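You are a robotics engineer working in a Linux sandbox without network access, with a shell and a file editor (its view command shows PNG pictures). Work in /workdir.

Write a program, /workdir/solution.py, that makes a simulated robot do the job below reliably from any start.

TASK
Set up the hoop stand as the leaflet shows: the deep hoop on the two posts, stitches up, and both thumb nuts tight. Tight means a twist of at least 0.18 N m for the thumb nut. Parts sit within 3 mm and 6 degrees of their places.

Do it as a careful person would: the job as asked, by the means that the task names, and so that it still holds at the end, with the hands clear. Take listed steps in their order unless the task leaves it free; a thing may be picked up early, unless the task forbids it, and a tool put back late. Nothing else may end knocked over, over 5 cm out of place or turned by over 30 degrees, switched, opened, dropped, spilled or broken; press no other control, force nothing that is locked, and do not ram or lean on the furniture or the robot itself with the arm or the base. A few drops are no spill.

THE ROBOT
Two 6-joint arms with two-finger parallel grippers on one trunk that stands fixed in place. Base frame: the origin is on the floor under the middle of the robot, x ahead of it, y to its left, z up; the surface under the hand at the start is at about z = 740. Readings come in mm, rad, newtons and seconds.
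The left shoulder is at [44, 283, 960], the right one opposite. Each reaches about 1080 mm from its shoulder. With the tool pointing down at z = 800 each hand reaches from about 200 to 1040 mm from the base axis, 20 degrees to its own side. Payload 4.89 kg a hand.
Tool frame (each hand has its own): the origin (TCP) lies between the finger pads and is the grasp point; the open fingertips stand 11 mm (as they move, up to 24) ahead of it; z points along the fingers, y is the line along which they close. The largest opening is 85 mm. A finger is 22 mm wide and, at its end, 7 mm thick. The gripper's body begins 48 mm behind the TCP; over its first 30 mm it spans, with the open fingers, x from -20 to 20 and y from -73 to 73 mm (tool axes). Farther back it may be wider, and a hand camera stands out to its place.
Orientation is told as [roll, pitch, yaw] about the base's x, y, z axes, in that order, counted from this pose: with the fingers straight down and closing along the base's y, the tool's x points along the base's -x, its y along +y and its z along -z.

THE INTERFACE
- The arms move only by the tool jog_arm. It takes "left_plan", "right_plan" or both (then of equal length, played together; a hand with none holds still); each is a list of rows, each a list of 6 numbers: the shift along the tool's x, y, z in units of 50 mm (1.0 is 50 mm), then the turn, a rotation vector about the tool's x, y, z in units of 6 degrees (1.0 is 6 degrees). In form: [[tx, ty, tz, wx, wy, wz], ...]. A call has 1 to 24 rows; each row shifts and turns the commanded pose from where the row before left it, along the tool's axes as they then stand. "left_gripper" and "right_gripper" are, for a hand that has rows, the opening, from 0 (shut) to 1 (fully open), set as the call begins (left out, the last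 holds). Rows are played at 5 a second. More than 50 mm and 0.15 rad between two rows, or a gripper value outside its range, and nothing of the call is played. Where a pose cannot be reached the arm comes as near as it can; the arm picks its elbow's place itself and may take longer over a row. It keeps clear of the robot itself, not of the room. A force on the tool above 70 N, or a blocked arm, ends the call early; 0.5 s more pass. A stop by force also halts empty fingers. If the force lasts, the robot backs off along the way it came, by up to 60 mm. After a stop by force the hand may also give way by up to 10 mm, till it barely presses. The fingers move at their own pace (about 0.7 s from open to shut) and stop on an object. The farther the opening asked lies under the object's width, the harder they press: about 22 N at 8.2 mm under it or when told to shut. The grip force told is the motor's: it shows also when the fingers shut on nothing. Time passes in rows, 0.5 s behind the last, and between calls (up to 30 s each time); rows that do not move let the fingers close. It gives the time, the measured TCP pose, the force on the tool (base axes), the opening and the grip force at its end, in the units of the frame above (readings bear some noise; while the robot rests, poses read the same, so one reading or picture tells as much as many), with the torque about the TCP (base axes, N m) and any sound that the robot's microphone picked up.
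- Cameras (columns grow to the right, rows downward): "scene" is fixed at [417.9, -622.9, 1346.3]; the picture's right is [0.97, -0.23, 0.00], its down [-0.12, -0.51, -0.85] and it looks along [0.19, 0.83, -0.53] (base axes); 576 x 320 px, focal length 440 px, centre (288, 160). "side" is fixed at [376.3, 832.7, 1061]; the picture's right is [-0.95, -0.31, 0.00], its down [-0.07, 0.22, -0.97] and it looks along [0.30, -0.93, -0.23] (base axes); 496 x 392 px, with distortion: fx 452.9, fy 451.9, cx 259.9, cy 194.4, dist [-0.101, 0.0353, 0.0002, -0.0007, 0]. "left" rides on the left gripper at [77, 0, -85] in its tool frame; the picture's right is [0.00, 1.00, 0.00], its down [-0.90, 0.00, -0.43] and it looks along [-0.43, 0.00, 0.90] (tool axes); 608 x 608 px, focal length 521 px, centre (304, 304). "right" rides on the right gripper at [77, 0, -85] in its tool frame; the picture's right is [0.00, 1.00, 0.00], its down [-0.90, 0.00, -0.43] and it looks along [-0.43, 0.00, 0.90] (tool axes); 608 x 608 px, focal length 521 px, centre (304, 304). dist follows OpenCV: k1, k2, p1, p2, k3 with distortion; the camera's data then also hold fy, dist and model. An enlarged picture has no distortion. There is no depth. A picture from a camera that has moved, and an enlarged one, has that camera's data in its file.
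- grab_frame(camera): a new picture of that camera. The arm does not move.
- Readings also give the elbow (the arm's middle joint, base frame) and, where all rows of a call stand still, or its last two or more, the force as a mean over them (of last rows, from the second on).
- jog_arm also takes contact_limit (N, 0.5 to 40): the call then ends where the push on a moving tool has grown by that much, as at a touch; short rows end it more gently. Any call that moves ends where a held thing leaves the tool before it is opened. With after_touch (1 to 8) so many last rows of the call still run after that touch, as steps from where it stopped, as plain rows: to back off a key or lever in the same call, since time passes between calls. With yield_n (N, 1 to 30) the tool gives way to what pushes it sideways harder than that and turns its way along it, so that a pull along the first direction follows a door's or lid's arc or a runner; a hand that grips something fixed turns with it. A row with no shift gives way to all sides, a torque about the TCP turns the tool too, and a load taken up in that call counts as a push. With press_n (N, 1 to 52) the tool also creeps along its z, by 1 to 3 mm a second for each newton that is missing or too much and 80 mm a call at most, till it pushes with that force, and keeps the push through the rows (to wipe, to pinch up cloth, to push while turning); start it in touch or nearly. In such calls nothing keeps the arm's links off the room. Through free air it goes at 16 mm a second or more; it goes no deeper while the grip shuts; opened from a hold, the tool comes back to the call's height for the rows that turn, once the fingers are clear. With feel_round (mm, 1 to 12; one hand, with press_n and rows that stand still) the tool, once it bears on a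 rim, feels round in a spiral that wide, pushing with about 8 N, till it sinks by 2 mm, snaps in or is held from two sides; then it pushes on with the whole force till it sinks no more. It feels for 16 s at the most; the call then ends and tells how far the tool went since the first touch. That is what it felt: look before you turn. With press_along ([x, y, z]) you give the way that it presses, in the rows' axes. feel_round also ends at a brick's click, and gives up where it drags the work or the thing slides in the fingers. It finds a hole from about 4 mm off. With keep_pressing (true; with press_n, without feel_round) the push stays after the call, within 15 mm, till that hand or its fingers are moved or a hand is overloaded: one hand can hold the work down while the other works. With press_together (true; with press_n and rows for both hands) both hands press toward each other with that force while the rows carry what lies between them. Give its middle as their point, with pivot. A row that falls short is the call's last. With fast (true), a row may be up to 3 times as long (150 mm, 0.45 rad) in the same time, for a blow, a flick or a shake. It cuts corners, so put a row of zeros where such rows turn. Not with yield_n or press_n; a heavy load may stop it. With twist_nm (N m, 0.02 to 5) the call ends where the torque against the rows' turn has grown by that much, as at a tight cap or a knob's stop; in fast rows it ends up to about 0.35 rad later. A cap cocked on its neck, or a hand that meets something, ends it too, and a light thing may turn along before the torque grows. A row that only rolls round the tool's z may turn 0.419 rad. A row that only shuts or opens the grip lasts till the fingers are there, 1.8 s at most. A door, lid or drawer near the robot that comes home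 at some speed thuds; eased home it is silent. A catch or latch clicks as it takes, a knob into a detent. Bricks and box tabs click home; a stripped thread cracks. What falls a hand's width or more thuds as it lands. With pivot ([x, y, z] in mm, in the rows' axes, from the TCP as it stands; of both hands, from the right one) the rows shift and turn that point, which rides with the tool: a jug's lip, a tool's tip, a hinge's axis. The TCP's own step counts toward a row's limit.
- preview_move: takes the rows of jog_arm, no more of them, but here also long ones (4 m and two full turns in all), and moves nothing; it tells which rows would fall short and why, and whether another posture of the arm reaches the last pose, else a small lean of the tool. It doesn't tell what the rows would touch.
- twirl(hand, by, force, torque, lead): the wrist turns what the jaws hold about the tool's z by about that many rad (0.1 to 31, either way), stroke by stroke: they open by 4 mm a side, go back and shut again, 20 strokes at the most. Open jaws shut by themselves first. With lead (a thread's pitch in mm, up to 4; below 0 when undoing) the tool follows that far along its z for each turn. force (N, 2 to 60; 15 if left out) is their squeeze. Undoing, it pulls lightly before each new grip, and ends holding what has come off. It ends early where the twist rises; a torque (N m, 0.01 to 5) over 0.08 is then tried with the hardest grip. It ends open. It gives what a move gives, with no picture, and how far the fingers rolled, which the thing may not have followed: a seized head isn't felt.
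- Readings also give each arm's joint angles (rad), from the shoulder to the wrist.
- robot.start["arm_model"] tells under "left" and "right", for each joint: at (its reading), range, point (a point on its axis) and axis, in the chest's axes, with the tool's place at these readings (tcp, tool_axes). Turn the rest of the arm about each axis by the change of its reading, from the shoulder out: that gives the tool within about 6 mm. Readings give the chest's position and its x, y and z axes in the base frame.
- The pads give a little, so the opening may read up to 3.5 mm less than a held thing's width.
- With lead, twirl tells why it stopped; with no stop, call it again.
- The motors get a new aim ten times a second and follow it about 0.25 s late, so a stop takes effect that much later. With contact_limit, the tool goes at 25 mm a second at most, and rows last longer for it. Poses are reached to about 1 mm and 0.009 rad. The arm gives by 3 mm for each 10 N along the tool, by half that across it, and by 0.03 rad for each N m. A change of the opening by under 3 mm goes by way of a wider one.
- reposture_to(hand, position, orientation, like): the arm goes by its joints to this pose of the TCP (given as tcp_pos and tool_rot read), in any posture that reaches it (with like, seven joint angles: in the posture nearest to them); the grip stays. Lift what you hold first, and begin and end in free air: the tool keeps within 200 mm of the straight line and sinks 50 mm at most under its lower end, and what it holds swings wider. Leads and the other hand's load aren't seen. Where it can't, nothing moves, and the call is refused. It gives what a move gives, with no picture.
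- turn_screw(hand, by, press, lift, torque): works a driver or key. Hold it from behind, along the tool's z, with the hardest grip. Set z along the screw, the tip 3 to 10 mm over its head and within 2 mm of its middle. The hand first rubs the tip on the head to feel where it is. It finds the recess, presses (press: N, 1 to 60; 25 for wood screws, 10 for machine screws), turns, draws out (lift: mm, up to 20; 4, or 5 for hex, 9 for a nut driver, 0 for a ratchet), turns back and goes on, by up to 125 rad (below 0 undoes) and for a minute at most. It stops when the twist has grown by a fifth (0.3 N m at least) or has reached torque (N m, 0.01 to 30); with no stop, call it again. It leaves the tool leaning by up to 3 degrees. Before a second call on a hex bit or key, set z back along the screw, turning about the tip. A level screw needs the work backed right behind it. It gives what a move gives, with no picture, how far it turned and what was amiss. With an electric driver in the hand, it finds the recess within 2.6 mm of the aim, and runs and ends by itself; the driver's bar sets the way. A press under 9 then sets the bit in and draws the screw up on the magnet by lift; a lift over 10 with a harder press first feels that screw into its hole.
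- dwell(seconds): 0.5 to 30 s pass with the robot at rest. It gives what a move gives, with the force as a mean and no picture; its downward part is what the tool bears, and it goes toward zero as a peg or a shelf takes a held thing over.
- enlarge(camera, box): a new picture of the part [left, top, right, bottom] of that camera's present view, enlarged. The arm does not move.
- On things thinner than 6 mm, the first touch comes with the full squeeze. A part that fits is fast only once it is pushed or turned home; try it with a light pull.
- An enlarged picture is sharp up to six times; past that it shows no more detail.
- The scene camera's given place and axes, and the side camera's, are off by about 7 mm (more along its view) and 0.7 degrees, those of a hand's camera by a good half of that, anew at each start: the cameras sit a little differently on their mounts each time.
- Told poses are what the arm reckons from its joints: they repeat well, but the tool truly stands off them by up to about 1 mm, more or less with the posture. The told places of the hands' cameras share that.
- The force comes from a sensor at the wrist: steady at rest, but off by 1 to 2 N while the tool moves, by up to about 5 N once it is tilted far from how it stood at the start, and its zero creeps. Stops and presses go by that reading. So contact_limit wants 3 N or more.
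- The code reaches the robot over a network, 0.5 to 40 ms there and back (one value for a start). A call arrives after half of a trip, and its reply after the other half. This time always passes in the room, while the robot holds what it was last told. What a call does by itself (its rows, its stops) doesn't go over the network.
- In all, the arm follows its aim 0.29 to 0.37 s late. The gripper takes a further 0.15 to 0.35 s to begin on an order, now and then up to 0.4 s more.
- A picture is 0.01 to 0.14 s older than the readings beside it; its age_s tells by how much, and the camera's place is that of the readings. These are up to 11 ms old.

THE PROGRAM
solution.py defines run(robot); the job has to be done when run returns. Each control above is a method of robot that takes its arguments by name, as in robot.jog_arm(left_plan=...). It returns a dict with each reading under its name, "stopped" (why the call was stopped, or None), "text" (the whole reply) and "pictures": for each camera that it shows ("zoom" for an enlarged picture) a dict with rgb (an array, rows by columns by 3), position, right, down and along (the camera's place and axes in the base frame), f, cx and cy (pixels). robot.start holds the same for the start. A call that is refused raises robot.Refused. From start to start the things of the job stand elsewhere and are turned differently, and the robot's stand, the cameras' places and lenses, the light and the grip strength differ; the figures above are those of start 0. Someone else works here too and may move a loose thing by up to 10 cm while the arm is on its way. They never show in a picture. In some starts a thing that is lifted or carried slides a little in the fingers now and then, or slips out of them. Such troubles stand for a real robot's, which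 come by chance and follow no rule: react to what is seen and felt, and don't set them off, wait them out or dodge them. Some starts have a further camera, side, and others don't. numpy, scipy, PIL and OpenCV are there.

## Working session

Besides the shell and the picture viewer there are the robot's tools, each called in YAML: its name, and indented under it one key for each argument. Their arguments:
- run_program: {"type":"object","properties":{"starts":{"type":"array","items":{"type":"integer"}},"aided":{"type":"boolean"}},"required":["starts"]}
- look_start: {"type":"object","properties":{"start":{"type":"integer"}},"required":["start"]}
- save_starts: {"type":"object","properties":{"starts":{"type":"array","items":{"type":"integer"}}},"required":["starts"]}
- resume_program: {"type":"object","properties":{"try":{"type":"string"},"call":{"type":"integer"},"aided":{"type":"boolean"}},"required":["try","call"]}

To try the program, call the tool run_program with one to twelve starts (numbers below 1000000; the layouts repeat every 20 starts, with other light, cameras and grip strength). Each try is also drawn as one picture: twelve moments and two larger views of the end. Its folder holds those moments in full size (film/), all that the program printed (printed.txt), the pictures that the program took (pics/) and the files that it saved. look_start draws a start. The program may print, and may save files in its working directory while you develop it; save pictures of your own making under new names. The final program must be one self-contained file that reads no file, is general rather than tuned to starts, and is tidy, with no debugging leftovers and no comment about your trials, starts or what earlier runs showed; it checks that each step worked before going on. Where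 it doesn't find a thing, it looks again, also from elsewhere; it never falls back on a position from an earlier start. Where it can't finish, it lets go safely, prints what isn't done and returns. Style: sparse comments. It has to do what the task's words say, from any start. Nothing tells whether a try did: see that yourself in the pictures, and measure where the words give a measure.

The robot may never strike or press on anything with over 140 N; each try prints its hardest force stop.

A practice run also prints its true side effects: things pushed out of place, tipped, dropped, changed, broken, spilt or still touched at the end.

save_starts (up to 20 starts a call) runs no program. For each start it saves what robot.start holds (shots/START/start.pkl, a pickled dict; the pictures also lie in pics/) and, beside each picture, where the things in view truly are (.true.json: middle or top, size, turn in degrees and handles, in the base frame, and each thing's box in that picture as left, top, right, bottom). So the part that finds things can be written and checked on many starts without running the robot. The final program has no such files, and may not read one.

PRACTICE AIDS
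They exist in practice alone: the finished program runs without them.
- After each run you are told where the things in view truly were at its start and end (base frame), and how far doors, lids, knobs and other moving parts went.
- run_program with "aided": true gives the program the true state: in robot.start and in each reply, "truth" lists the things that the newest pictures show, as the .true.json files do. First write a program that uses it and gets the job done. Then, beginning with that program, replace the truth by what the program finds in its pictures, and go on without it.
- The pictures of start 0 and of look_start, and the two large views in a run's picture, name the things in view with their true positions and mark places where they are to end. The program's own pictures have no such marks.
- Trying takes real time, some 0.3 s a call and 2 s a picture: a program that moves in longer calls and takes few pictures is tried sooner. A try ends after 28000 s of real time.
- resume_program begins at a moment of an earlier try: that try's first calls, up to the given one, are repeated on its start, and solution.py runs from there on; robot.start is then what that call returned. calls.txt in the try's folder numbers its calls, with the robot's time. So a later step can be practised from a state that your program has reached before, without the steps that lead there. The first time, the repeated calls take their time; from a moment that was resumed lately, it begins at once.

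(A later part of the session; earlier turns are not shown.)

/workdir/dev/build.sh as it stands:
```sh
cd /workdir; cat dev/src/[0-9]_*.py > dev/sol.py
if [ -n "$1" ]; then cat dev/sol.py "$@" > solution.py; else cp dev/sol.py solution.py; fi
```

```bash
cd /workdir; cat dev/src/5_job.py dev/src/6_work.py
```

```text
# ---------------------------------------------------------------- the parts

class Kind:
    """How a kind of part is found and handled.

    Grasps are tool poses in the part's frame, and symmetry counts its equal turns about z. It first
    meets its counterpart when it is lead above where it ends up. Core points look like wood or brass
    from any side, and much the same in each of the guises. Rests are its poses on the bench.
    """

    def __init__(self, look, whole, width, opening, grasps, symmetry, lead, core, guises, rests):
        self.look, self.shape, self.whole, self.name = look, look.shape, whole, whole.name
        self.width, self.opening, self.grasps, self.lead = width, opening, grasps, lead
        self.core, self.guises, self.rests = core, guises, rests
        self.turns = spins(symmetry)


def spins(count, period=2 * np.pi):
    return [flat(0, 0, 0, period * k / count) for k in range(count)]


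def upended(z):
    return pose_of(EZ * 2 * z, EX * np.pi)


def pinch(point, pitch, beyond, aside=0.0):
    """The grasp at that pitch whose fingertips reach so far beyond the point."""
    return tool_pose(point, 0, pitch) @ pose_of((aside, 0, beyond - fingertip(24)))


POSTS = Kind(POST_LOOK, LOOSE_POST, width=24.0, opening=46.0, symmetry=4, lead=TENON,
             grasps=[pinch(EZ * POST_BODY, 0, 33)] + [pinch(EZ * 36, side * np.pi / 2, 9) for side in (-1, 1)]
             + [pinch(EZ * z, pitch, 3) for z in (45, 70, 22) for pitch in (-0.8, 0.8)],
             core=np.vstack([grid([-10, 10], [-10, 10], np.arange(2, 84, 13.5)), grid([-8, 8], [-8, 8], [-19, -9])]),
             guises=[end @ spin for end in (np.eye(4), upended(32)) for spin in spins(4, np.pi / 2)],
             rests=[spin @ pose_of((-36, 0, 12), EY * np.pi / 2) for spin in spins(6)])
HOOPS = Kind(HOOP_LOOK, HOOP, width=24.0, opening=46.0, symmetry=2, lead=STUD_TIP - POST_BODY,
             grasps=[pinch((-83, 0, TAB), 0, 11.5)] + [pinch((-87, 0, 7.5), pitch, 0) for pitch in (-0.5, 0.5)],
             core=np.vstack([spokes(32) * 64 + EZ * CLOTH, grid([-98, -76, 76, 98], [-9, 0, 9], [TAB])]),
             guises=[np.eye(4), upended(8), upended(15), upended(15) @ upended(8)],
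             rests=spins(6, np.pi))
NUTS = Kind(NUT_LOOK, NUT, width=27.5, opening=40.0, symmetry=24, lead=7.0,
            grasps=[pinch(EZ * 9, 0, 4.3)]
            + [pinch(EZ * z, side * pitch, beyond, side * aside) for side in (-1, 1) for z, pitch, beyond, aside
               in ((9, 0.25, 4.3, 3), (9, 0.5, 4.3, 5), (9, 0.9, 3.5, 5), (9, np.pi / 2, 8, 0), (6.5, 2.2, 3, -5))],
            core=np.vstack([spokes(14) * 12.5 + EZ * z for z in (5, 13)]),
            guises=[turned(end, turn, EZ * 9) for end in (np.eye(4), upended(9)) for turn in (0 * EZ, *0.4 * spokes(4))],
            rests=[np.eye(4)] + [spin @ pose_of((-9, 0, NUT_RADIUS), EY * np.pi / 2) for spin in spins(6)])


class Slot:
    """A part's place on the stand."""

    def __init__(self, kind, end, height):
        self.kind, self.end, self.pose = kind, end, flat(end * SPAN, 0, height)
        self.tried = self.filled = self.tight = False

    @property
    def done(self):
        return self.filled and (self.tight or self.kind is not NUTS)


class Scene:
    """What is known of the parts: the loose ones by kind, the fitted ones by their slots on the base."""

    def __init__(self):
        self.middle = np.array([630.0, 60.0, BENCH])
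        self.base = self.leaflet = self.backdrop = self.clutter = self.room = None
        self.fixtures, self.views = [], []
        self.loose = {HOOPS: [], POSTS: [], NUTS: []}
        self.slots = [Slot(POSTS, -1, 0), Slot(POSTS, 1, 0), Slot(HOOPS, 0, POST_BODY),
                      Slot(NUTS, -1, POST_BODY + TAB), Slot(NUTS, 1, POST_BODY + TAB)]
        self.hoop_slot = self.slots[2]

    def fitted(self, slot):
        return Part(slot.kind.shape, self.base.pose @ slot.pose)

    def lost(self, kind):
        return sum(slot.kind is kind and not slot.filled for slot in self.slots) - len(self.loose[kind])

    def parts(self, *but, finished=False):
        """All parts but those named (parts or slots); if finished, with the stand as it will be."""
        fitted = [self.fitted(slot) for slot in self.slots if (slot.filled or finished) and slot not in but]
        return [part for part in (self.base, *self.fixtures, *sum(self.loose.values(), fitted)) if part not in but]

    def obstacles(self, *but, finished=False):
        return np.vstack([part.hull() for part in (self.leaflet, *self.parts(*but, finished=finished))])

    def top(self):
        return max(part.hull()[:, 2].max() for part in self.parts())

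    def read(self, views):
        """Finds anew, in pictures of the whole bench, the parts that are fitted or stand upright on it."""
        fitted = [self.fitted(slot) for slot in self.slots if slot.filled]
        base = next(iter(search(BASE_LOOK, views, fitted, [self.base] if self.base else [])), None)
        if not base:
            raise Setback('the base was not found')
        if self.base and abs(wrap(base.yaw - self.base.yaw)) > np.pi / 2:
            base = base.at(base.pose @ flat(0, 0, 0, np.pi))
        self.base, self.views, self.loose = base, views, {kind: [] for kind in self.loose}
        for slot in self.slots:
            slot.filled = slot.kind is POSTS and slot.filled or slot.tried and self.holds(slot, views, 2)
        for kind in self.loose:
            for part in search(kind.look, views, self.parts()) if self.lost(kind) else ():
                self.admit(kind, part)

    def note_surroundings(self):
        """Notes what else is on the bench, while all parts are still loose."""
        if any(map(self.lost, self.loose)):
            raise Setback('not all parts were found')
        a, b = (post.place for post in self.loose[POSTS])
        self.fixtures = [Part(RACK, flat(*(a + b)[:2] / 2, BENCH, bearing(b - a)))]
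        # The leaflet leans back from a line behind the parts.
        foot = max(a[0] + 300, *(part.hull()[:, 0].max() + 12 for part in self.parts()))
        self.leaflet = Part(LEAFLET, pose_of((foot, 0, BENCH), 0.6 * EY))
        share = np.maximum(bare_share(self.views, self.parts()), self.covered(20))
        self.backdrop = ndimage.binary_erosion(ndimage.binary_closing(share > 0.8, iterations=2), iterations=2)
        self.backdrop &= AREA[..., 0] < foot + 30
        taken = ndimage.binary_opening(share < 0.3, iterations=3) & (AREA[..., 0] > a[0] - 40) & (AREA[..., 0] < foot)
        self.clutter = np.vstack([AREA[::5, ::5][taken[::5, ::5]] + EZ * (BENCH + z) for z in (20, 40, 60)])

    def covered(self, margin):
        return np.any([part.distance(AREA + EZ * part.middle[2]) < margin for part in self.parts()], 0)

    def map_room(self):
        """Charts how far the bench is bare around each cell."""
        bare = (bare_share(self.views, self.parts()) > 0.4) & ~self.covered(1) & (AREA[..., 0] < self.leaflet.place[0])
        self.room = ndimage.distance_transform_edt(bare) * CELL

    def admit(self, kind, part):
        """Takes note of a part that was seen, unless it cannot be one of those that are lost."""
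        for slot in self.slots:
            if slot.kind is kind and part.tilt < 0.06 and norm(part.place - self.fitted(slot).point(z=3)) < 7:
                slot.tried = slot.filled = True
                return
        if self.lost(kind) and not any(part.overlaps(other) for other in self.parts(*self.fixtures)):
            self.loose[kind].append(part)

    def strays(self):
        """Clouds of points where wood or brass has turned up since the work began, the largest first."""
        axes = ticks(260, 5), ticks(380, 5), np.arange(4, 210, 6)
        points, size = grid(*axes) + self.middle, [len(axis) for axis in axes]
        new = loose_matter(self.views, self.parts(), self.backdrop, points).reshape(size)
        labels, count = ndimage.label(ndimage.binary_dilation(new, iterations=2))
        clouds = [points[new.ravel()][labels[new] == label + 1] for label in range(count)]
        return sorted((cloud for cloud in clouds if len(cloud) > 20), key=len, reverse=True)

    def identify(self, kind, cloud, views, random):
        """Tries whether the cloud is a fallen part of that kind, given close pictures of it."""
        others, fits = self.parts(), []
        for _ in range(3):
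            pose = tumble(kind.core, cloud, views + self.views, random)
            for guise in kind.guises:
                part = slide(Part(kind.whole, pose @ guise), views, grid(*[ticks(3, 1)] * 3), others=others)
                fits.append(refine(part, views, (3, 3, 3, 0.3, 0.3, 0.3), others))
        part = max(fits, key=lambda part: credence(part, views, others))
        if credence(part, views, others) > CREDIBLE and len(witnesses(part, views, others)) >= 2:
            self.admit(kind, levelled(part))

    def holds(self, slot, views, count=1):
        """Whether so many pictures show the slot's part in place; a nut may be anywhere along its thread."""
        part, others = self.fitted(slot), self.parts(slot)
        parts = [part.at(shifted(part.pose, EZ * z)) for z in ((0, 3.5, 7) if slot.kind is NUTS else (0,))]
        scores = [max(credence(on_bench(part, [view], 2, others), [view], others) for part in parts) for view in views]
        return sorted(scores)[-count] > CREDIBLE

    def track(self, view, others=()):
        """Measures the stand's place anew, by the hoop if that is on and in view."""
        slot = self.hoop_slot
        anchors = [(self.fitted(slot), slot.pose, slot)] if slot.filled else []
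        for anchor, offset, itself in anchors + [(self.base, np.eye(4), self.base)]:
            rest = [*self.parts(itself), *others]
            anchor = on_bench(anchor, [view], 5, rest)
            if credence(anchor, [view], rest) > CREDIBLE:
                self.base = self.base.at(anchor.pose @ inverse(offset))
                return
        raise Setback('the stand is not where it was')

    def seat(self, slot, view, others=()):
        """The pose that the slot's part is to have, going by this picture."""
        self.track(view, others)
        pose = self.fitted(slot).pose
        if slot.kind is NUTS:
            below = self.slots[slot.end > 0]
            post = self.fitted(below)
            seen = refine(post, [view], (0.5, 0.5, 0, 0, 0, 0.03), [*self.parts(below), *others])
            pose = shifted(pose, seen.place - post.place)
        return pose

    def measure_nut(self, slot, view):
        """The nut's seat, and how far above it the nut stands."""
        seated, others = Part(NUT, self.seat(slot, view)), self.parts(slot)
        nut = slide(seated, [view], grid(ticks(0.6, 0.3), ticks(0.6, 0.3), np.arange(-1, 9, 0.4)), others=others)
        nut = refine(nut, [view], (0.2, 0.2, 2, 0, 0, 0), others)
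        if credence(nut, [view], others) < 0.4:
            raise Setback('the thumb nut is not on its stud')
        sight, offset = unit(view.eye - nut.place), nut.place - seated.place
        return seated.pose, offset[2] - sight[2] * (offset[:2] @ sight[:2]) / (sight[:2] @ sight[:2])

    def bare_rests(self, kind, near):
        """Poses in which a part of that kind can be laid down, the handiest first."""
        spots, options = grid(ticks(200, 20), ticks(300, 20), [0]) + self.middle, []
        for rest in kind.rests:
            room = on_map(self.room, spots[:, None] + apply(rest, kind.core)).min(1)
            costs = np.where(room > 8, norm(spots - near) - 4 * np.minimum(room, 55), np.inf)
            options += [(costs[k] - 1000 * rest[2, 2], shifted(rest, spots[k]))
                        for k in np.argsort(costs)[:20] if costs[k] < np.inf]
        return [pose for _, pose in sorted(options, key=lambda option: option[0])]


# ---------------------------------------------------------------- planning

Plan = collections.namedtuple('Plan', 'cost hand grasp', defaults=(np.inf, None, None))


class Planner:
    def __init__(self, scene, hands):
        self.scene, self.hands = scene, hands
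        self.misses = []

    def effort(self, hand, opening, pose, obstacles):
        """What speaks against gripping at that pose among those points; infinite where it cannot be done."""
        if lean(pose) > 1.0 or not hand.reaches(pose, backed_off(pose)):
            return np.inf
        wrist = hand.wrist(pose)
        if Part(gripper(min(opening, 26)), pose).hull()[:, 2].min() < BENCH + 0.5 or wrist[:, 2].min() < BENCH + 110:
            return np.inf
        local = apply(inverse(pose), obstacles)
        near = local[(norm(local[:, :2]) < 115) & (local[:, 2] < 40)]
        gap = gripper(opening, 150).distance(near).min(initial=12)
        if gap < 2 or min(norm(obstacles - joint).min() for joint in wrist) < 75:
            return np.inf
        missed = sum(norm((miss - pose)[:3, 3]) < 15 and norm(turn_between(miss, pose)) < 0.6 for miss in self.misses)
        return (20 * lean(pose) + 0.3 * hand.roll(pose) ** 2 + hand.posture(pose)[1] / 200
                + 0.04 * (12 - gap) ** 2 + 6 * missed)

    def best_turn(self, hand, kind, goal, grasp, obstacles):
        """The cost of the easiest of the equal ways to put a part at the goal, and that way's turn."""
        costs = []
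        for turn in kind.turns:
            pose = goal @ turn @ grasp
            if kind is NUTS and goal[2, 3] > BENCH + POST_BODY and hand.roll(pose) < -0.9:
                costs.append(np.inf)  # The wrist needs room to start the thread.
            else:
                outlook = norm((apply(pose, hand.CAMERA) - self.scene.base.place)[:2])
                costs.append(self.effort(hand, kind.opening, pose, obstacles) + outlook / 80)
        return min(costs), kind.turns[np.argmin(costs)]

    def carry(self, kind, part, goal, grasps, obstacles):
        """The easiest way to take the part to the goal."""
        best, others = Plan(), self.scene.parts(part)
        for hand, grasp in itertools.product(self.hands, grasps):
            putting = None
            for turn in kind.turns:
                pose = part.pose @ turn @ grasp
                cost = self.effort(hand, kind.opening, pose, obstacles)
                if cost < best.cost:
                    putting = putting or self.best_turn(hand, kind, goal, grasp, obstacles)[0]
                    eye = apply(backed_off(pose), hand.CAMERA)
                    hidden = np.any([other.hides(eye, apply(part.pose, kind.core)) for other in others], 0).mean()
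                    tips = apply(pose, grid([-10, 10], [-30, 30], [20]))
                    cost += putting + 6 * hidden + 3 * ramp(on_map(self.scene.room, tips), 8, 0).mean()
                    cost += norm(tips.mean(0) - part.middle) / 20
                    best = min(best, Plan(cost, hand, turn @ grasp), key=lambda plan: plan.cost)
        return best

    def fit(self, slot, part, *ignored):
        kind = slot.kind
        obstacles = self.scene.obstacles(slot, part, *ignored, finished=kind is NUTS)
        grasps = kind.grasps[:1] if kind is NUTS else kind.grasps
        return self.carry(kind, part, self.scene.fitted(slot).pose, grasps, obstacles)

    def detour(self, slot, part):
        """A way to lay the part down so that it is nearer to being fit for its slot: the plan and the goal."""
        kind, obstacles = slot.kind, self.scene.obstacles(part)
        grasps = [grasp for grasp in kind.grasps
                  if any(self.effort(hand, kind.opening, part.pose @ turn @ grasp, obstacles) < np.inf
                         for hand in self.hands for turn in kind.turns)]
        for goal in self.scene.bare_rests(kind, part.middle):
            plan = self.carry(kind, part, goal, grasps, obstacles)
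            if not plan.hand:
                continue
            laid = Part(kind.whole, goal)
            if kind is NUTS and laid.tilt > 1:
                onward = self.carry(kind, laid, flat(*laid.middle[:2], BENCH), kind.grasps, obstacles)
            else:
                onward = self.fit(slot, laid, part)
            if onward.hand:
                return plan, goal
        return Plan(), None

    def drag(self, kind, part):
        """A way to slide a wedged part into the open under shut fingertips: the hand, its pose and the shift."""
        scene, hull = self.scene, part.hull()
        walls = scene.parts(part, *scene.loose[NUTS])

        def gap(offset):
            return min(wall.distance(hull + offset).min() for wall in walls)

        def room(offset):
            return np.minimum(on_map(scene.room, hull + offset), 40).mean()

        offsets = [offset for offset in np.kron([[30], [60], [90]], spokes(36)) if room(offset) > 3
                   and all(gap(share * offset) > min(gap(0), 0) - 2 for share in (0.25, 0.5, 0.75, 1))]
        top = np.r_[part.middle[:2], hull[norm((hull - part.middle)[:, :2]) < 6, 2].max()]
        poses = [shifted(spin @ pinch(EZ * 4, pitch, 0, 16 * pitch), top) for spin in spins(12) for pitch in (0, 0.6)]
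        obstacles = scene.obstacles(part)
        options = [(self.effort(hand, 0, pose, obstacles), hand, pose) for hand in self.hands for pose in poses]
        cost, hand, pose = min(options, key=lambda option: option[0])
        if cost == np.inf or not offsets:
            raise Setback(f'there is no way to get at the {kind.name}')
        return hand, pose, max(offsets, key=lambda offset: room(offset) - norm(offset) / 10)

    def route(self, hand, end):
        """The poses by way of which the load gets to the end, no higher than it needs to clear everything."""
        obstacles = np.vstack([self.scene.obstacles(), self.scene.clutter])

        def free(pose):
            local = apply(inverse(pose), obstacles[norm(obstacles - pose[:3, 3]) < 210])
            return min(body.distance(local).min(initial=99) for body in (hand.hold, gripper(28))) > 12

        sidesteps = [0 * EZ, *60 * spokes(6)]
        choices = itertools.product((40, 65, 90, 120, 150, 190, 240), (0, 30, 60, 110), sidesteps)
        for back, above, aside in sorted(choices, key=lambda choice: choice[0] + choice[1] + norm(choice[2]) / 2):
            first, last = hand.aim @ pose_of(-EZ * back), shifted(end, EZ * above)
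            poses = [first, shifted(first, aside), last]
            if all(free(pose) for a, b in zip(poses, poses[1:]) for pose in hand.line(a, b, 14.0, False)):
                return [*poses, end]
        return [backed_off(hand.aim, self.scene.top() + 110), shifted(end, EZ * 110), end]
```

```bash
cd /workdir; cat dev/src/7_run.py; cat dev/x_drop.py dev/x_quick.py
```

```text
# ---------------------------------------------------------------- the job

class Job:
    def __init__(self, robot):
        self.rig, self.scene = Rig(robot), Scene()
        self.hands = [Hand(self.rig, side) for side in ('left', 'right')]
        self.planner = Planner(self.scene, self.hands)
        self.random = np.random.default_rng(0)
        self.setbacks = 0

    def use(self, hand):
        for other in self.hands:
            if other is not hand:
                other.park()
        self.hands.sort(key=lambda other: other is not hand)

    def overlook(self):
        """Pictures of the whole bench from both hands; after setbacks, from ever other places."""
        views, roam = [], min(max(self.setbacks - 1, 0) / 2, 1)
        for hand in list(self.hands):
            self.use(hand)
            for stance in ((0, 110, 0, 0.35), (20, 0, -1.5, 0.15), (60, -40, 0, 0.5), (0, 60, 0, -0.1)):
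                x, y, yaw, pitch = stance + roam * self.random.uniform(-1, 1, 4) * (80, 100, 0.6, 0.2)
                views.append(hand.peer(self.scene.middle + (x, hand.sign * y, 0), 485, hand.sign * yaw, pitch))
        return views

    def get_bearings(self):
        """Finds the middle of the work, and calibrates each hand's camera on the hoop or the base."""
        views = self.overlook()
        found = {look: sightings(look, views)[:1] for look in (HOOP_LOOK, BASE_LOOK, POST_LOOK)}
        targets = [(look, part) for look in (HOOP_LOOK, BASE_LOOK) for part in found[look]]
        if not targets:
            raise Setback('neither the hoop nor the base was found')
        points = np.vstack([part.hull() for parts in found.values() for part in parts])
        self.scene.middle[:2] = (points.min(0) + points.max(0))[:2] / 2
        for hand in [hand for hand in self.hands if not hand.mount.any()]:
            targets.sort(key=lambda target: norm(target[1].place - hand.shoulder))
            self.calibrate(hand, *targets[self.setbacks // 2 % len(targets)])

    def calibrate(self, hand, look, target):
        self.use(hand)
        fits = [(view, fit) for view in hand.circle_round(target.middle, 260) for fit in sightings(look, [view])[:1]]
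        if len(fits) < 4:
            raise Setback(f'the {look.shape.name} is not where it was')
        hand.mount = calibrate(*zip(*fits), look.rests[0][2, 3])

    def survey(self):
        scene = self.scene
        if not all(hand.mount.any() for hand in self.hands):
            self.get_bearings()
        scene.read(self.overlook())
        if not scene.leaflet:
            scene.note_surroundings()
        for cloud in scene.strays()[:4] if any(map(scene.lost, scene.loose)) else ():
            hand = min(self.hands, key=lambda hand: norm(hand.shoulder - cloud.mean(0)))
            self.use(hand)
            views = hand.circle_round(cloud.mean(0), 270 + np.ptp(cloud, axis=0).max() / 2)
            for kind in filter(scene.lost, scene.loose):
                scene.identify(kind, cloud, views, self.random)
            if not any(map(scene.lost, scene.loose)):
                break
        scene.map_room()
        self.rig.headroom = max(CLEAR, scene.top() + 37)

    def take(self, kind, part, plan):
        hand, others, seen = plan.hand, self.scene.parts(part), part
        self.use(hand)
        hand.travel(part.pose @ plan.grasp @ pose_of(-EZ * 85), kind.opening)
        for short in (40, 0):
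            view = hand.look()
            seen = on_bench(seen, [view], 5, others, 0.05)
            if credence(seen, [view], others) < CREDIBLE - 0.1:
                self.planner.misses.append(part.pose @ plan.grasp)
                raise Setback(f'the {kind.name} is not where it was')
            pose = seen.pose @ plan.grasp
            hand.move(backed_off(pose, hand.aim[2, 3]), stride=20.0)
            if hand.feel(pose @ pose_of(-EZ * short)) and norm((hand.aim - pose)[:3, 3]) > 2.5:
                self.planner.misses.append(pose)
                raise Setback(f'the fingers met something on the way to the {kind.name}')
        hand.grip(0)
        if not -4 < hand.width - kind.width < 2:
            hand.grip(kind.opening)
            self.planner.misses.append(pose)
            raise Setback(f'the fingers missed the {kind.name}')
        self.scene.loose[kind].remove(part)
        hand.hold, hand.source = Part(kind.whole, inverse(plan.grasp)), seen.pose

    def easiest_turn(self, hand, kind, goal):
        cost, turn = self.planner.best_turn(hand, kind, goal, inverse(hand.hold.pose), self.scene.obstacles())
        if cost == np.inf:
            raise Setback(f'the {hand.side} hand cannot get the {kind.name} to its place')
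        return turn

    def bring(self, hand, goal):
        for pose in self.planner.route(hand, goal @ inverse(hand.hold.pose)):
            if not np.allclose(pose, hand.aim):
                hand.move(pose, stride=24.0)

    def set_down(self, hand, goal):
        """Lowers the load gently to the goal and lets go."""
        hand.feel(shifted(goal, -EZ) @ inverse(hand.hold.pose), 2.0)
        hand.release()

    def drag(self, kind, part):
        hand, pose, offset = self.planner.drag(kind, part)
        self.use(hand)
        hand.travel(pose, 0)
        if hand.feel(pose @ pose_of(-EZ * 8)) or hand.feel(shifted(pose, -EZ * 16), 1.0):
            hand.follow(hand.line(hand.aim, shifted(hand.aim, offset), 4.0), press_n=5.0)
        hand.rise(self.rig.headroom)

    def shift(self, slot, part):
        kind = slot.kind
        plan, goal = self.planner.detour(slot, part)
        if not plan.hand:
            self.drag(kind, part)
            raise Setback(f'the {kind.name} had to be slid clear')
        self.take(kind, part, plan)
        goal = goal @ self.easiest_turn(plan.hand, kind, goal)
        self.bring(plan.hand, shifted(goal, EZ * HOVER))
        plan.hand.watch_load(plan.hand.look(), self.scene.parts())
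        self.set_down(plan.hand, goal)
        self.scene.loose[kind].append(Part(kind.whole, goal))
        self.scene.map_room()

    def fetch(self, slot):
        """Takes a part for the slot, first laying it down elsewhere if need be; returns the hand."""
        kind, parts = slot.kind, self.scene.loose[slot.kind]
        if not parts:
            raise Setback(f'a {kind.name} was not found')
        for _ in range(3):
            plan, part = min(((self.planner.fit(slot, part), part) for part in parts),
                             key=lambda option: (option[0].cost, self.scene.base.distance(option[1].hull()).min()))
            if plan.hand:
                self.take(kind, part, plan)
                return plan.hand
            self.shift(slot, part)
        raise Setback(f'no hand can take the {kind.name} to its place')

    def lower_onto(self, hand, slot):
        """Brings the load over its slot, lines it up by sight and lowers it until it rests."""
        kind, scene = slot.kind, self.scene
        turn = self.easiest_turn(hand, kind, scene.fitted(slot).pose)
        self.bring(hand, shifted(scene.fitted(slot).pose @ turn, EZ * (kind.lead + HOVER)))
        slot.tried, slot.tight = True, False
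        rest, heights = kind.lead if kind is NUTS else 0.0, kind.whole.hull[:, 2]
        for x, y in ((0, 0), (1, 0), (-1, 0), (0, 1), (0, -1)):
            for gap in (HOVER, 4):
                view = hand.look()
                hand.watch_load(view, scene.parts())
                goal = scene.seat(slot, view, [hand.load]) @ turn
                pose = goal @ inverse(hand.hold.pose) @ flat(0.9 * x, 0.9 * y, 0, -0.005 * y)
                lift = EZ * (kind.lead + gap)
                hand.settle(shifted(pose, lift), apply(goal, EZ * heights.min()) + lift)
            hand.feel(shifted(hand.aim, EZ * (rest - 1.5) - lift), 0.6 if kind is NUTS else 1.5)
            hand.watch_load(hand.look(), scene.parts())
            if apply(inverse(goal), hand.load.hull())[:, 2].max() < heights.max() + rest + kind.lead / 2:
                return goal
            hand.move(shifted(hand.aim, EZ * (kind.lead + 10)), stride=6.0)
        raise Setback(f'the {kind.name} would not go on')

    def start_thread(self, hand, goal):
        """Turns the nut onto the thread before the fingers first let go of it."""
        angles = np.linspace(0, min(2.7 + hand.roll(hand.aim), 2.4), 19)[1:]
        if hand.follow([shifted(turned(hand.aim, -EZ * angle, goal[:3, 3]), -EZ * 0.5 * angle) for angle in angles]):
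            print('The thumb nut did not turn on freely.')

    def fill(self, slot):
        hand = self.fetch(slot)
        goal = self.lower_onto(hand, slot)
        if slot.kind is NUTS:
            self.start_thread(hand, goal)
        hand.release()
        hand.rise(CLEAR + 15)
        slot.filled = self.scene.holds(slot, [hand.look()])
        if not slot.filled:
            raise Setback(f'the {slot.kind.name} did not stay in its place')

    def tighten(self, slot):
        """Runs the nut down until the wrist feels it tight and the camera sees it on its seat."""
        scene = self.scene
        place = scene.fitted(slot).pose @ NUTS.grasps[0]
        able = [hand for hand in self.hands if hand.posture(backed_off(place))[1] < 805]
        if not able:
            raise Setback('the stand is out of reach')
        hand = min(able, key=lambda hand: norm((hand.aim - place)[:3, 3]))
        self.use(hand)
        heading = hand.heading(place[:3, 3])
        yaw, twist = heading + wrap(scene.base.yaw + 0.3 - heading, np.pi), 0.0
        for _ in range(5):
            hand.travel(tool_pose(place[:3, 3] + EZ * 35, yaw), NUTS.opening)
            seat, proud = scene.measure_nut(slot, hand.look())
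            if twist >= TIGHT and proud < 2.5:
                slot.tight = True
                return
            pose = tool_pose(apply(seat, NUTS.grasps[0][:3, 3] + EZ * 2), yaw)
            hand.settle(shifted(pose, EZ * 20), seat[:3, 3])
            if hand.feel(shifted(hand.aim, -EZ * 20), 2.0):
                raise Setback('the fingers met something on the way to the thumb nut')
            for _ in range(8):
                stopped = self.rig.act('twirl', hand=hand.side, by=7.8, force=15, torque=0.26, lead=PITCH)
                hand.aim = hand.pose
                hand.settle(pose, seat[:3, 3])
                if stopped:
                    break
            twist = self.try_twist(hand)
        raise Setback('the thumb nut does not get tight')

    def try_twist(self, hand):
        """Turns the nut on in small steps until the wrist feels it tight; returns the twist reached."""
        hand.grip(0)
        zero, twist = hand.reading('torque')[2], 0.0
        for _ in range(14):
            hand.follow([hand.aim @ pose_of(turn=EZ * 0.006)] * 3)
            twist = max(twist, hand.reading('torque')[2] - zero)
            if twist > 0.24:
                break
        hand.grip(NUTS.opening)
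        return twist

    def work(self):
        """Does what the last survey shows to be left, in the leaflet's order."""
        scene = self.scene
        for slot in scene.slots:
            if slot.kind is HOOPS and not slot.filled:
                # Nuts that the hoop would overhang are moved out first.
                for nut in list(scene.loose[NUTS]):
                    if not slot.tried and not any(self.planner.fit(later, nut).hand for later in scene.slots[3:]):
                        self.shift(scene.slots[3], nut)
            if not slot.filled:
                self.fill(slot)
            if not slot.done:
                self.tighten(slot)

    def empty_hands(self):
        for hand in self.hands:
            if hand.hold and hand.width > 12:
                with contextlib.suppress(Setback):
                    self.bring(hand, shifted(hand.source, EZ * 40))
                    self.set_down(hand, hand.source)
            if hand.hold or hand.reading('gripper_force') > 3:
                hand.release()

    def run(self):
        slots, most = self.scene.slots, 0
        while self.setbacks < PATIENCE:
            try:
                self.empty_hands()
                self.survey()
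                if all(slot.done for slot in slots):
                    break
                self.work()
            except Setback as setback:
                print(f'Setback: {setback}.')
            progress = sum(slot.done for slot in slots)
            self.setbacks, most = 1 if progress > most else self.setbacks + 1, max(most, progress)
        with contextlib.suppress(Setback):
            self.empty_hands()
            for hand in self.hands:
                hand.park()
        for slot in slots:
            if not slot.done:
                print(f'Not done: a {slot.kind.name} is not {"tight" if slot.filled else "in its place"}.')
        if all(slot.done for slot in slots):
            print('The hoop stand is set up.')


def run(robot):
    Job(robot).run()

_follow = Hand.follow
_take = Job.take
_DROP = dict(rows=None, rng=None, count={})
_RATE = dict(post=0.5, hoop=0.7)
def _take2(self, kind, part, plan):
    _take(self, kind, part, plan)
    if _DROP['rng'] is None: _DROP['rng'] = np.random.default_rng(int(abs(plan.hand.mount[0]) * 1e6))
    r = _DROP['rng']; n = _DROP['count'].get(kind.name, 0)
    _DROP['rows'] = int(r.integers(6, 44)) if r.random() < _RATE.get(kind.name, 0.55) and n < 2 else None
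    _DROP['kind'] = kind.name
Job.take = _take2
def _follow2(self, poses, opening=None, **options):
    k = _DROP['rows']
    if not self.hold or k is None or options or opening is not None: return _follow(self, poses, opening, **options)
    if k >= len(poses):
        _DROP['rows'] -= len(poses); return _follow(self, poses, opening, **options)
    _DROP['rows'] = None; _DROP['count'][_DROP['kind']] = _DROP['count'].get(_DROP['kind'], 0) + 1
    if k: _follow(self, poses[:k])
    _follow(self, poses[k:k + 4], self.width + 5)
    note('!! DROP', _DROP['kind'], self.pose[:3, 3]); self.hold = None
    return 'made to drop it'
Hand.follow = _follow2

def _quick(self, slot): slot.tight = True
Job.tighten = _quick
PATIENCE = 5
```

```bash
cd /workdir; sh dev/build.sh dev/dbg.py dev/dbg2.py; cat dev/dbg.py dev/dbg2.py dev/lg; ls runs 2>/dev/null | tail -5; ls
```

```text
# ======== DEBUG (development builds only)
import pickle as _pk, time as _tm
_LOG = []
_TRUTH = {}
def note(*a):
    with open('log.txt', 'a') as f:
        with np.printoptions(suppress=True, precision=2, linewidth=200):
            print(*a, file=f)
_ask = Rig.ask
_N = [0]
def _ask2(self, control, **k):
    try:
        r = _ask(self, control, **k)
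    except Setback as e:
        note('REFUSED', control, e); raise
    _N[0] += 1
    self.last = r
    if 'clock' in r and 'left_tcp_pos' in r:
        h = k.get('hand') or ('left' if 'left_plan' in k else 'right')
        note('  #%d' % _N[0], control, h[0], len(k.get(h + '_plan', [])), {a: (round(b, 2) if isinstance(b, float) else b) for a, b in k.items() if 'plan' not in a and a != 'hand'},
             't', r['clock'], r[h + '_tcp_pos'], r[h + '_tool_rot'], 'F', r[h + '_contact_force'], 'T', r[h + '_torque'], 'w', r[h + '_gripper_width'], r[h + '_gripper_force'],
             'STOP ' + r['stopped'] if r['stopped'] else '', {a: b for a, b in r.items() if a not in _K and a not in self.robot.start and 'joints allow' not in a} or '')
    return r
_K = {'stopped', 'text', 'pictures', 'truth'}
Rig.ask = _ask2
_vinit = View.__init__
_RIG = []
_rinit = Rig.__init__
def _rinit2(self, robot):
    _rinit(self, robot); _RIG.append(self)
Rig.__init__ = _rinit2
def _vinit2(self, picture, mount, fingers):
    _vinit(self, picture, mount, fingers)
    self.index = len(_LOG); _LOG.append(1)
    last = _RIG[0].last
    side = [s for s in ('left', 'right') if norm(np.array(_RIG[0].readings[s + '_tcp_pos']) - fingers.place) < 1][0]
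    pic = dict(picture); pic['rgb'] = cv2.imencode('.jpg', self.rgb[..., ::-1], [cv2.IMWRITE_JPEG_QUALITY, 98, cv2.IMWRITE_JPEG_SAMPLING_FACTOR, cv2.IMWRITE_JPEG_SAMPLING_FACTOR_444])[1]
    with open('views.pkl', 'ab') as f:
        _pk.dump(dict(pic=pic, mount=np.array(mount), pose=fingers.pose, side=side, width=_RIG[0].readings[side + '_gripper_width'], truth=last.get('truth'), call=_N[0]), f)
    note('  view', self.index, side)
    t = last.get('truth') or []
    for x in t['things'] if isinstance(t, dict) else t:
        if x['name'] in ('square post', 'thumb nut', 'deep embroidery hoop', 'hoop stand base'): _TRUTH[x['name'], tuple(x['centre'])] = x['yaw'], x['tilt']
View.__init__ = _vinit2
import warnings; warnings.filterwarnings('ignore', message='Gimbal')

def _desc(x):
    if isinstance(x, Part): return '%s%s r%s' % (x.shape.name[0], np.round(x.place, 1).tolist(), np.round(Rotation.from_matrix(x.pose[:3, :3]).as_euler('xyz'), 3).tolist())
    if isinstance(x, Hand): return x.side
    if isinstance(x, Slot): return '%s%+d' % (x.kind.name, x.end)
    if isinstance(x, Kind): return x.shape.name
    if isinstance(x, Look): return x.shape.name
    if isinstance(x, View): return 'v%d' % x.index
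    if isinstance(x, np.ndarray): return '%s z%s' % (np.round(x[:3, 3], 1).tolist(), np.round(x[:3, 2], 2).tolist()) if x.shape == (4, 4) else str(np.round(x, 4).tolist()) if x.size < 8 else '%d@%s' % (len(x), x.mean(0).round().tolist())
    if isinstance(x, (tuple, list)): return '(' + ', '.join(map(_desc, x)) + ')' if len(x) < 4 else '[%d from %s]' % (len(x), _desc(x[0]))
    if isinstance(x, (float, np.floating)): return '%.3f' % x
    return str(x) if isinstance(x, (int, str, bool, np.bool_, type(None))) else ''
def _draw(view, part):
    with open('fits.pkl', 'ab') as f:
        _pk.dump((view.index, [k for k, v in globals().items() if v is part.shape][0], part.pose), f)
def _trace(cls, name, pre=True, extra=None):
    if not hasattr(cls, name): return
    f = getattr(cls, name)
    def g(*a, **k):
        if pre: note('>', name, *map(_desc, a))
        t = _tm.process_time()
        try: r = f(*a, **k)
        except Setback as e:
            if not getattr(e, 'told', 0): note('!!', name, e, _last() if _LAST and ('not where' in str(e) or 'not sit' in str(e)) else ''); e.told = 1
            raise
        t = _tm.process_time() - t
        if r is not None or extra: note('<', name, _desc(r) if r is not None else '', extra(r, *a, **k) if extra else '', '(%.0f s)' % t if t > 4 else '')
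        return r
    setattr(cls, name, g)
_LAST = []
_cred = credence
def credence(part, views, others=()):
    r = _cred(part, views, others); _LAST[:] = [part, views, others, r]; return r
def _last(*a, **k):
    part, views, others, r = _LAST; _draw(views[0], part)
    return '%s %s %s' % (_desc(views[0]), _desc(part), np.round(support(part, views[0], others), 2))
def _state(r, s, *a):
    name = lambda p: ([k for k, v in globals().items() if v is p.shape][0], p.pose)
    with open('states.pkl', 'ab') as f:
        _pk.dump(dict(views=[v.index for v in s.views], middle=s.middle, base=s.base.pose, slots=[(t.tried, t.filled, t.tight) for t in s.slots],
                      loose={k.name: [name(p) for p in v] for k, v in s.loose.items()}), f)
    return '; '.join(map(_desc, [s.base] + sum(s.loose.values(), []))) + ' filled ' + ''.join(str(int(t.filled)) for t in s.slots) + ' TRUE ' + '; '.join(
        '%s %s y%d t%d' % (k[0].split()[-1], [int(c) for c in k[1]], *v) for k, v in _TRUTH.items() if v[1] > 2)
def _seen(r, s, kind, cloud, views, *a):
    for v in views: _draw(v, _LAST[0])
    return _last() + ' lost %d' % s.lost(kind)
for _n in ('survey', 'take', 'lower_onto', 'fill', 'shift', 'tighten', 'try_twist', 'drag'): _trace(Job, _n)
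_trace(Job, 'calibrate', False, lambda r, s, h, *a: _desc(h) + _desc(h.mount))
_trace(Planner, 'fit', False)
_trace(Planner, 'detour', False); _trace(Planner, 'drag', False)
_trace(Job, 'set_down'); _trace(Planner, 'route', False, lambda r, s, h, e: '%s' % [p[:3, 3].round().tolist() for p in r])
_trace(Scene, 'measure_nut', False, _last)
_trace(Scene, 'read', False, _state)
_trace(Scene, 'strays', False, lambda r, *a: ' '.join(map(_desc, r[:6])))
_trace(Scene, 'identify', True, _seen)
_trace(Scene, 'track', False, _last)
_trace(Scene, 'holds', False, _last)
_trace(Hand, 'watch_load', False, lambda r, h, *a: _last() + ' hold ' + _desc(h.hold))
_overlook = Job.overlook
def _overlook2(self):
    _TRUTH.clear(); return _overlook(self)
Job.overlook = _overlook2
#!/bin/sh
grep -v -e '^  #' -e '^  view' -e '^< track' -e '^< watch' -e '^> survey' -e '^> fill' -e '^< holds' -e 'lower_onto  ' -e '^< lower' -e '^< calib' -e '^> identify' -e '^< fit' -e '^< route' -e 'made to drop' -e '^> shift' -e '^> set_down' -e '^> drag' -e '^> try' /workdir/runs/$1/log.txt | sed -e 's/^< read .* filled/< read/' -e 's/\.0\([],]\)/\1/g' -e 's/, /,/g' -e 's/ r\[-\?0,-\?0,[^]]*\]//g' -e 's/ z\[-\?0,-\?0,-1\]//g' -e 's/; the commanded pose.*//' | cut -c1-${2:-200}
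015_start8
016_start10
016_start11
016_start12
016_start9
dev
pics
runs
shots
solution.py
start0
```

run_program:
  starts: [13,14]
  aided: true

```text
start 13: the program ran to its end; ended at 5614 s after 2863 calls; force stops 0; side effects: none; picture: runs/017_start13/film.png
truly, at the start (base frame, mm): hoop stand base middle [643.0, -58.0, 755.0], turned -89.0 degrees; square post middle [475.0, 18.0, 803.0], turned -90.0 degrees; square post middle [475.0, -38.0, 803.0], turned -90.0 degrees; deep embroidery hoop middle [621.0, 175.0, 748.0], turned 1.0 degrees; thumb nut middle [553.0, -91.0, 747.0], turned 28.0 degrees; thumb nut middle [467.0, -111.0, 747.0], turned -69.0 degrees; notched arm middle [590.0, -327.0, 750.0], turned -180.0 degrees; notched arm middle [590.0, -269.0, 750.0], turned -180.0 degrees; red tape gun middle [614.0, 352.0, 769.0], turned 10.0 degrees; swift foot middle [635.0, -495.0, 789.0], turned -90.0 degrees; bearing ring middle [465.0, -410.0, 745.0], turned -90.0 degrees; skein swift leaflet middle [884.0, -475.0, 873.0], turned -90.0 degrees; hoop stand leaflet middle [872.0, 24.0, 873.0], turned -90.0 degrees; bearing ring middle [465.0, -480.0, 745.0], turned -90.0 degrees; swift knob middle [465.0, -553.0, 752.0], turned -90.0 degrees; swift peg middle [635.0, -675.0, 786.0], turned -90.0 degrees
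truly, at the end (base frame, mm): hoop stand base middle [643.0, -58.0, 755.0], turned -90.0 degrees; square post middle [642.0, 30.0, 813.0], turned -90.0 degrees; square post middle [643.0, -146.0, 813.0], turned 88.0 degrees; deep embroidery hoop middle [647.0, -58.0, 863.0], turned -90.0 degrees; thumb nut middle [544.0, -39.0, 753.0], turned -90.0 degrees; thumb nut middle [643.0, -146.0, 876.0], turned -52.0 degrees; bearing ring middle [465.0, -480.0, 745.0], turned -90.0 degrees; swift knob middle [465.0, -553.0, 752.0], turned -90.0 degrees; brown carton back bottom flap middle [486.0, 560.0, 751.0], turned to 0.0 degrees (shut 90.0, open 0.0); brown carton right bottom flap middle [490.0, 530.0, 744.0], turned to -0.0 degrees (shut 90.0, open 0.0); bearing ring middle [465.0, -410.0, 745.0], turned -90.0 degrees; swift peg middle [485.0, -675.0, 786.0], turned -90.0 degrees; brown carton right wall middle [570.0, 530.0, 744.0], turned to 2.0 degrees (shut 90.0, open 0.0); brown carton back wall middle [570.0, 560.0, 751.0], turned to 178.0 degrees (shut 90.0, open 0.0); swift peg middle [535.0, -675.0, 786.0], turned -90.0 degrees; swift peg middle [585.0, -675.0, 786.0], turned -90.0 degrees
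truly, parts that move: brown carton back bottom flap turns from 90 (shut) to 0 (open) degrees: 0 at the start, 0 to 0 on the way, 0 at the end; brown carton right bottom flap turns from 90 (shut) to 0 (open) degrees: -0 at the start, -0 to -0 on the way, -0 at the end; brown carton right wall turns from 90 (shut) to 0 (open) degrees: 2 at the start, 2 to 2 on the way, 2 at the end; brown carton back wall turns from 90 (shut) to 0 (open) degrees: 178 at the start, 178 to 178 on the way, 178 at the end; brown carton back top flap turns from 90 (shut) to 0 (open) degrees: 0 at the start, 0 to 0 on the way, 0 at the end; brown carton front bottom flap turns from 90 (shut) to 0 (open) degrees: 0 at the start, 0 to 0 on the way, 0 at the end; brown carton left bottom flap turns from 90 (shut) to 0 (open) degrees: 0 at the start, 0 to 0 on the way, 0 at the end; brown carton left wall turns from 90 (shut) to 0 (open) degrees: 2 at the start, 2 to 2 on the way, 2 at the end
Setback: the right hand was stopped in row 2 (right hand): the held thing left the tool; the commanded pose is now the measured one.
Setback: the right hand was stopped in row 5 (right hand): the held thing left the tool; the commanded pose is now the measured one.
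Setback: the thumb nut does not get tight.
Setback: the thumb nut does not get tight.
Setback: the thumb nut does not get tight.
Setback: the thumb nut does not get tight.
Setback: the thumb nut does not get tight.
Setback: the thumb nut does not get tight.
Setback: the thumb nut does not get tight.
Setback: the thumb nut does not get tight.
Setback: the thumb nut does not get tight.
Setback: the thumb nut does not get tight.
Setback: the thumb nut does not get tight.
Setback: the thumb nut does not get tight.
Setback: a thumb nut was not found.
Setback: a thumb nut was not found.
Setback: a thumb nut was not found.
Setback: a thumb nut was not found.
Setback: a thumb nut was not found.
Setback: a thumb nut was not found.
Setback: a thumb nut was not found.
Setback: a thumb nut was not found.
Setback: a thumb nut was not found.
Setback: a thumb nut was not found.
Setback: a thumb nut was not found.
Setback: a thumb nut was not found.
Setback: a thumb nut was not found.
Setback: a thumb nut was not found.
Setback: a thumb nut was not found.
Not done: a thumb nut is not in its place.

start 14: the program ran to its end; ended at 1531 s after 662 calls; force stops 0; side effects: none; picture: runs/017_start14/film.png
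truly, at the start (base frame, mm): hoop stand base middle [783.0, 49.0, 755.0], turned 12.0 degrees; square post middle [625.0, 68.0, 803.0], turned -90.0 degrees; square post middle [625.0, 12.0, 803.0], turned -90.0 degrees; deep embroidery hoop middle [760.0, 217.0, 748.0], turned 1.0 degrees; thumb nut middle [759.0, -102.0, 747.0], turned 29.0 degrees; thumb nut middle [621.0, 258.0, 747.0], turned 51.0 degrees; bearing ring middle [615.0, -360.0, 745.0], turned -90.0 degrees; notched arm middle [740.0, -219.0, 750.0], turned -180.0 degrees; notched arm middle [740.0, -277.0, 750.0], turned 180.0 degrees; bearing ring middle [615.0, -430.0, 745.0], turned -90.0 degrees
truly, at the end (base frame, mm): hoop stand base middle [783.0, 49.0, 755.0], turned 12.0 degrees; square post middle [697.0, 31.0, 814.0], turned -80.0 degrees; square post middle [869.0, 68.0, 814.0], turned -80.0 degrees; deep embroidery hoop middle [781.0, 56.0, 863.0], turned 12.0 degrees; thumb nut middle [869.0, 69.0, 876.0], turned 63.0 degrees; thumb nut middle [697.0, 32.0, 876.0], turned 50.0 degrees; swift knob middle [615.0, -503.0, 752.0], turned -90.0 degrees; bearing ring middle [615.0, -430.0, 745.0], turned -90.0 degrees; swift peg middle [635.0, -625.0, 786.0], turned -90.0 degrees; bearing ring middle [615.0, -360.0, 745.0], turned -90.0 degrees; brown carton right bottom flap middle [640.0, 580.0, 744.0], turned to -0.0 degrees (shut 90.0, open 0.0); brown carton back bottom flap middle [636.0, 610.0, 751.0], turned to 0.0 degrees (shut 90.0, open 0.0); swift peg middle [685.0, -625.0, 786.0], turned -90.0 degrees; swift peg middle [735.0, -625.0, 786.0], turned -90.0 degrees; brown carton right wall middle [720.0, 580.0, 744.0], turned to 2.0 degrees (shut 90.0, open 0.0);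 brown carton back wall middle [720.0, 610.0, 751.0], turned to 178.0 degrees (shut 90.0, open 0.0)
truly, parts that move: brown carton right bottom flap turns from 90 (shut) to 0 (open) degrees: -0 at the start, -0 to -0 on the way, -0 at the end; brown carton back bottom flap turns from 90 (shut) to 0 (open) degrees: 0 at the start, 0 to 0 on the way, 0 at the end; brown carton right wall turns from 90 (shut) to 0 (open) degrees: 2 at the start, 2 to 2 on the way, 2 at the end; brown carton back wall turns from 90 (shut) to 0 (open) degrees: 178 at the start, 178 to 178 on the way, 178 at the end; brown carton back top flap turns from 90 (shut) to 0 (open) degrees: 0 at the start, 0 to 0 on the way, 0 at the end
Setback: the hoop is not where it was.
Setback: the thumb nut does not get tight.
Setback: the thumb nut does not get tight.
The hoop stand is set up.
```

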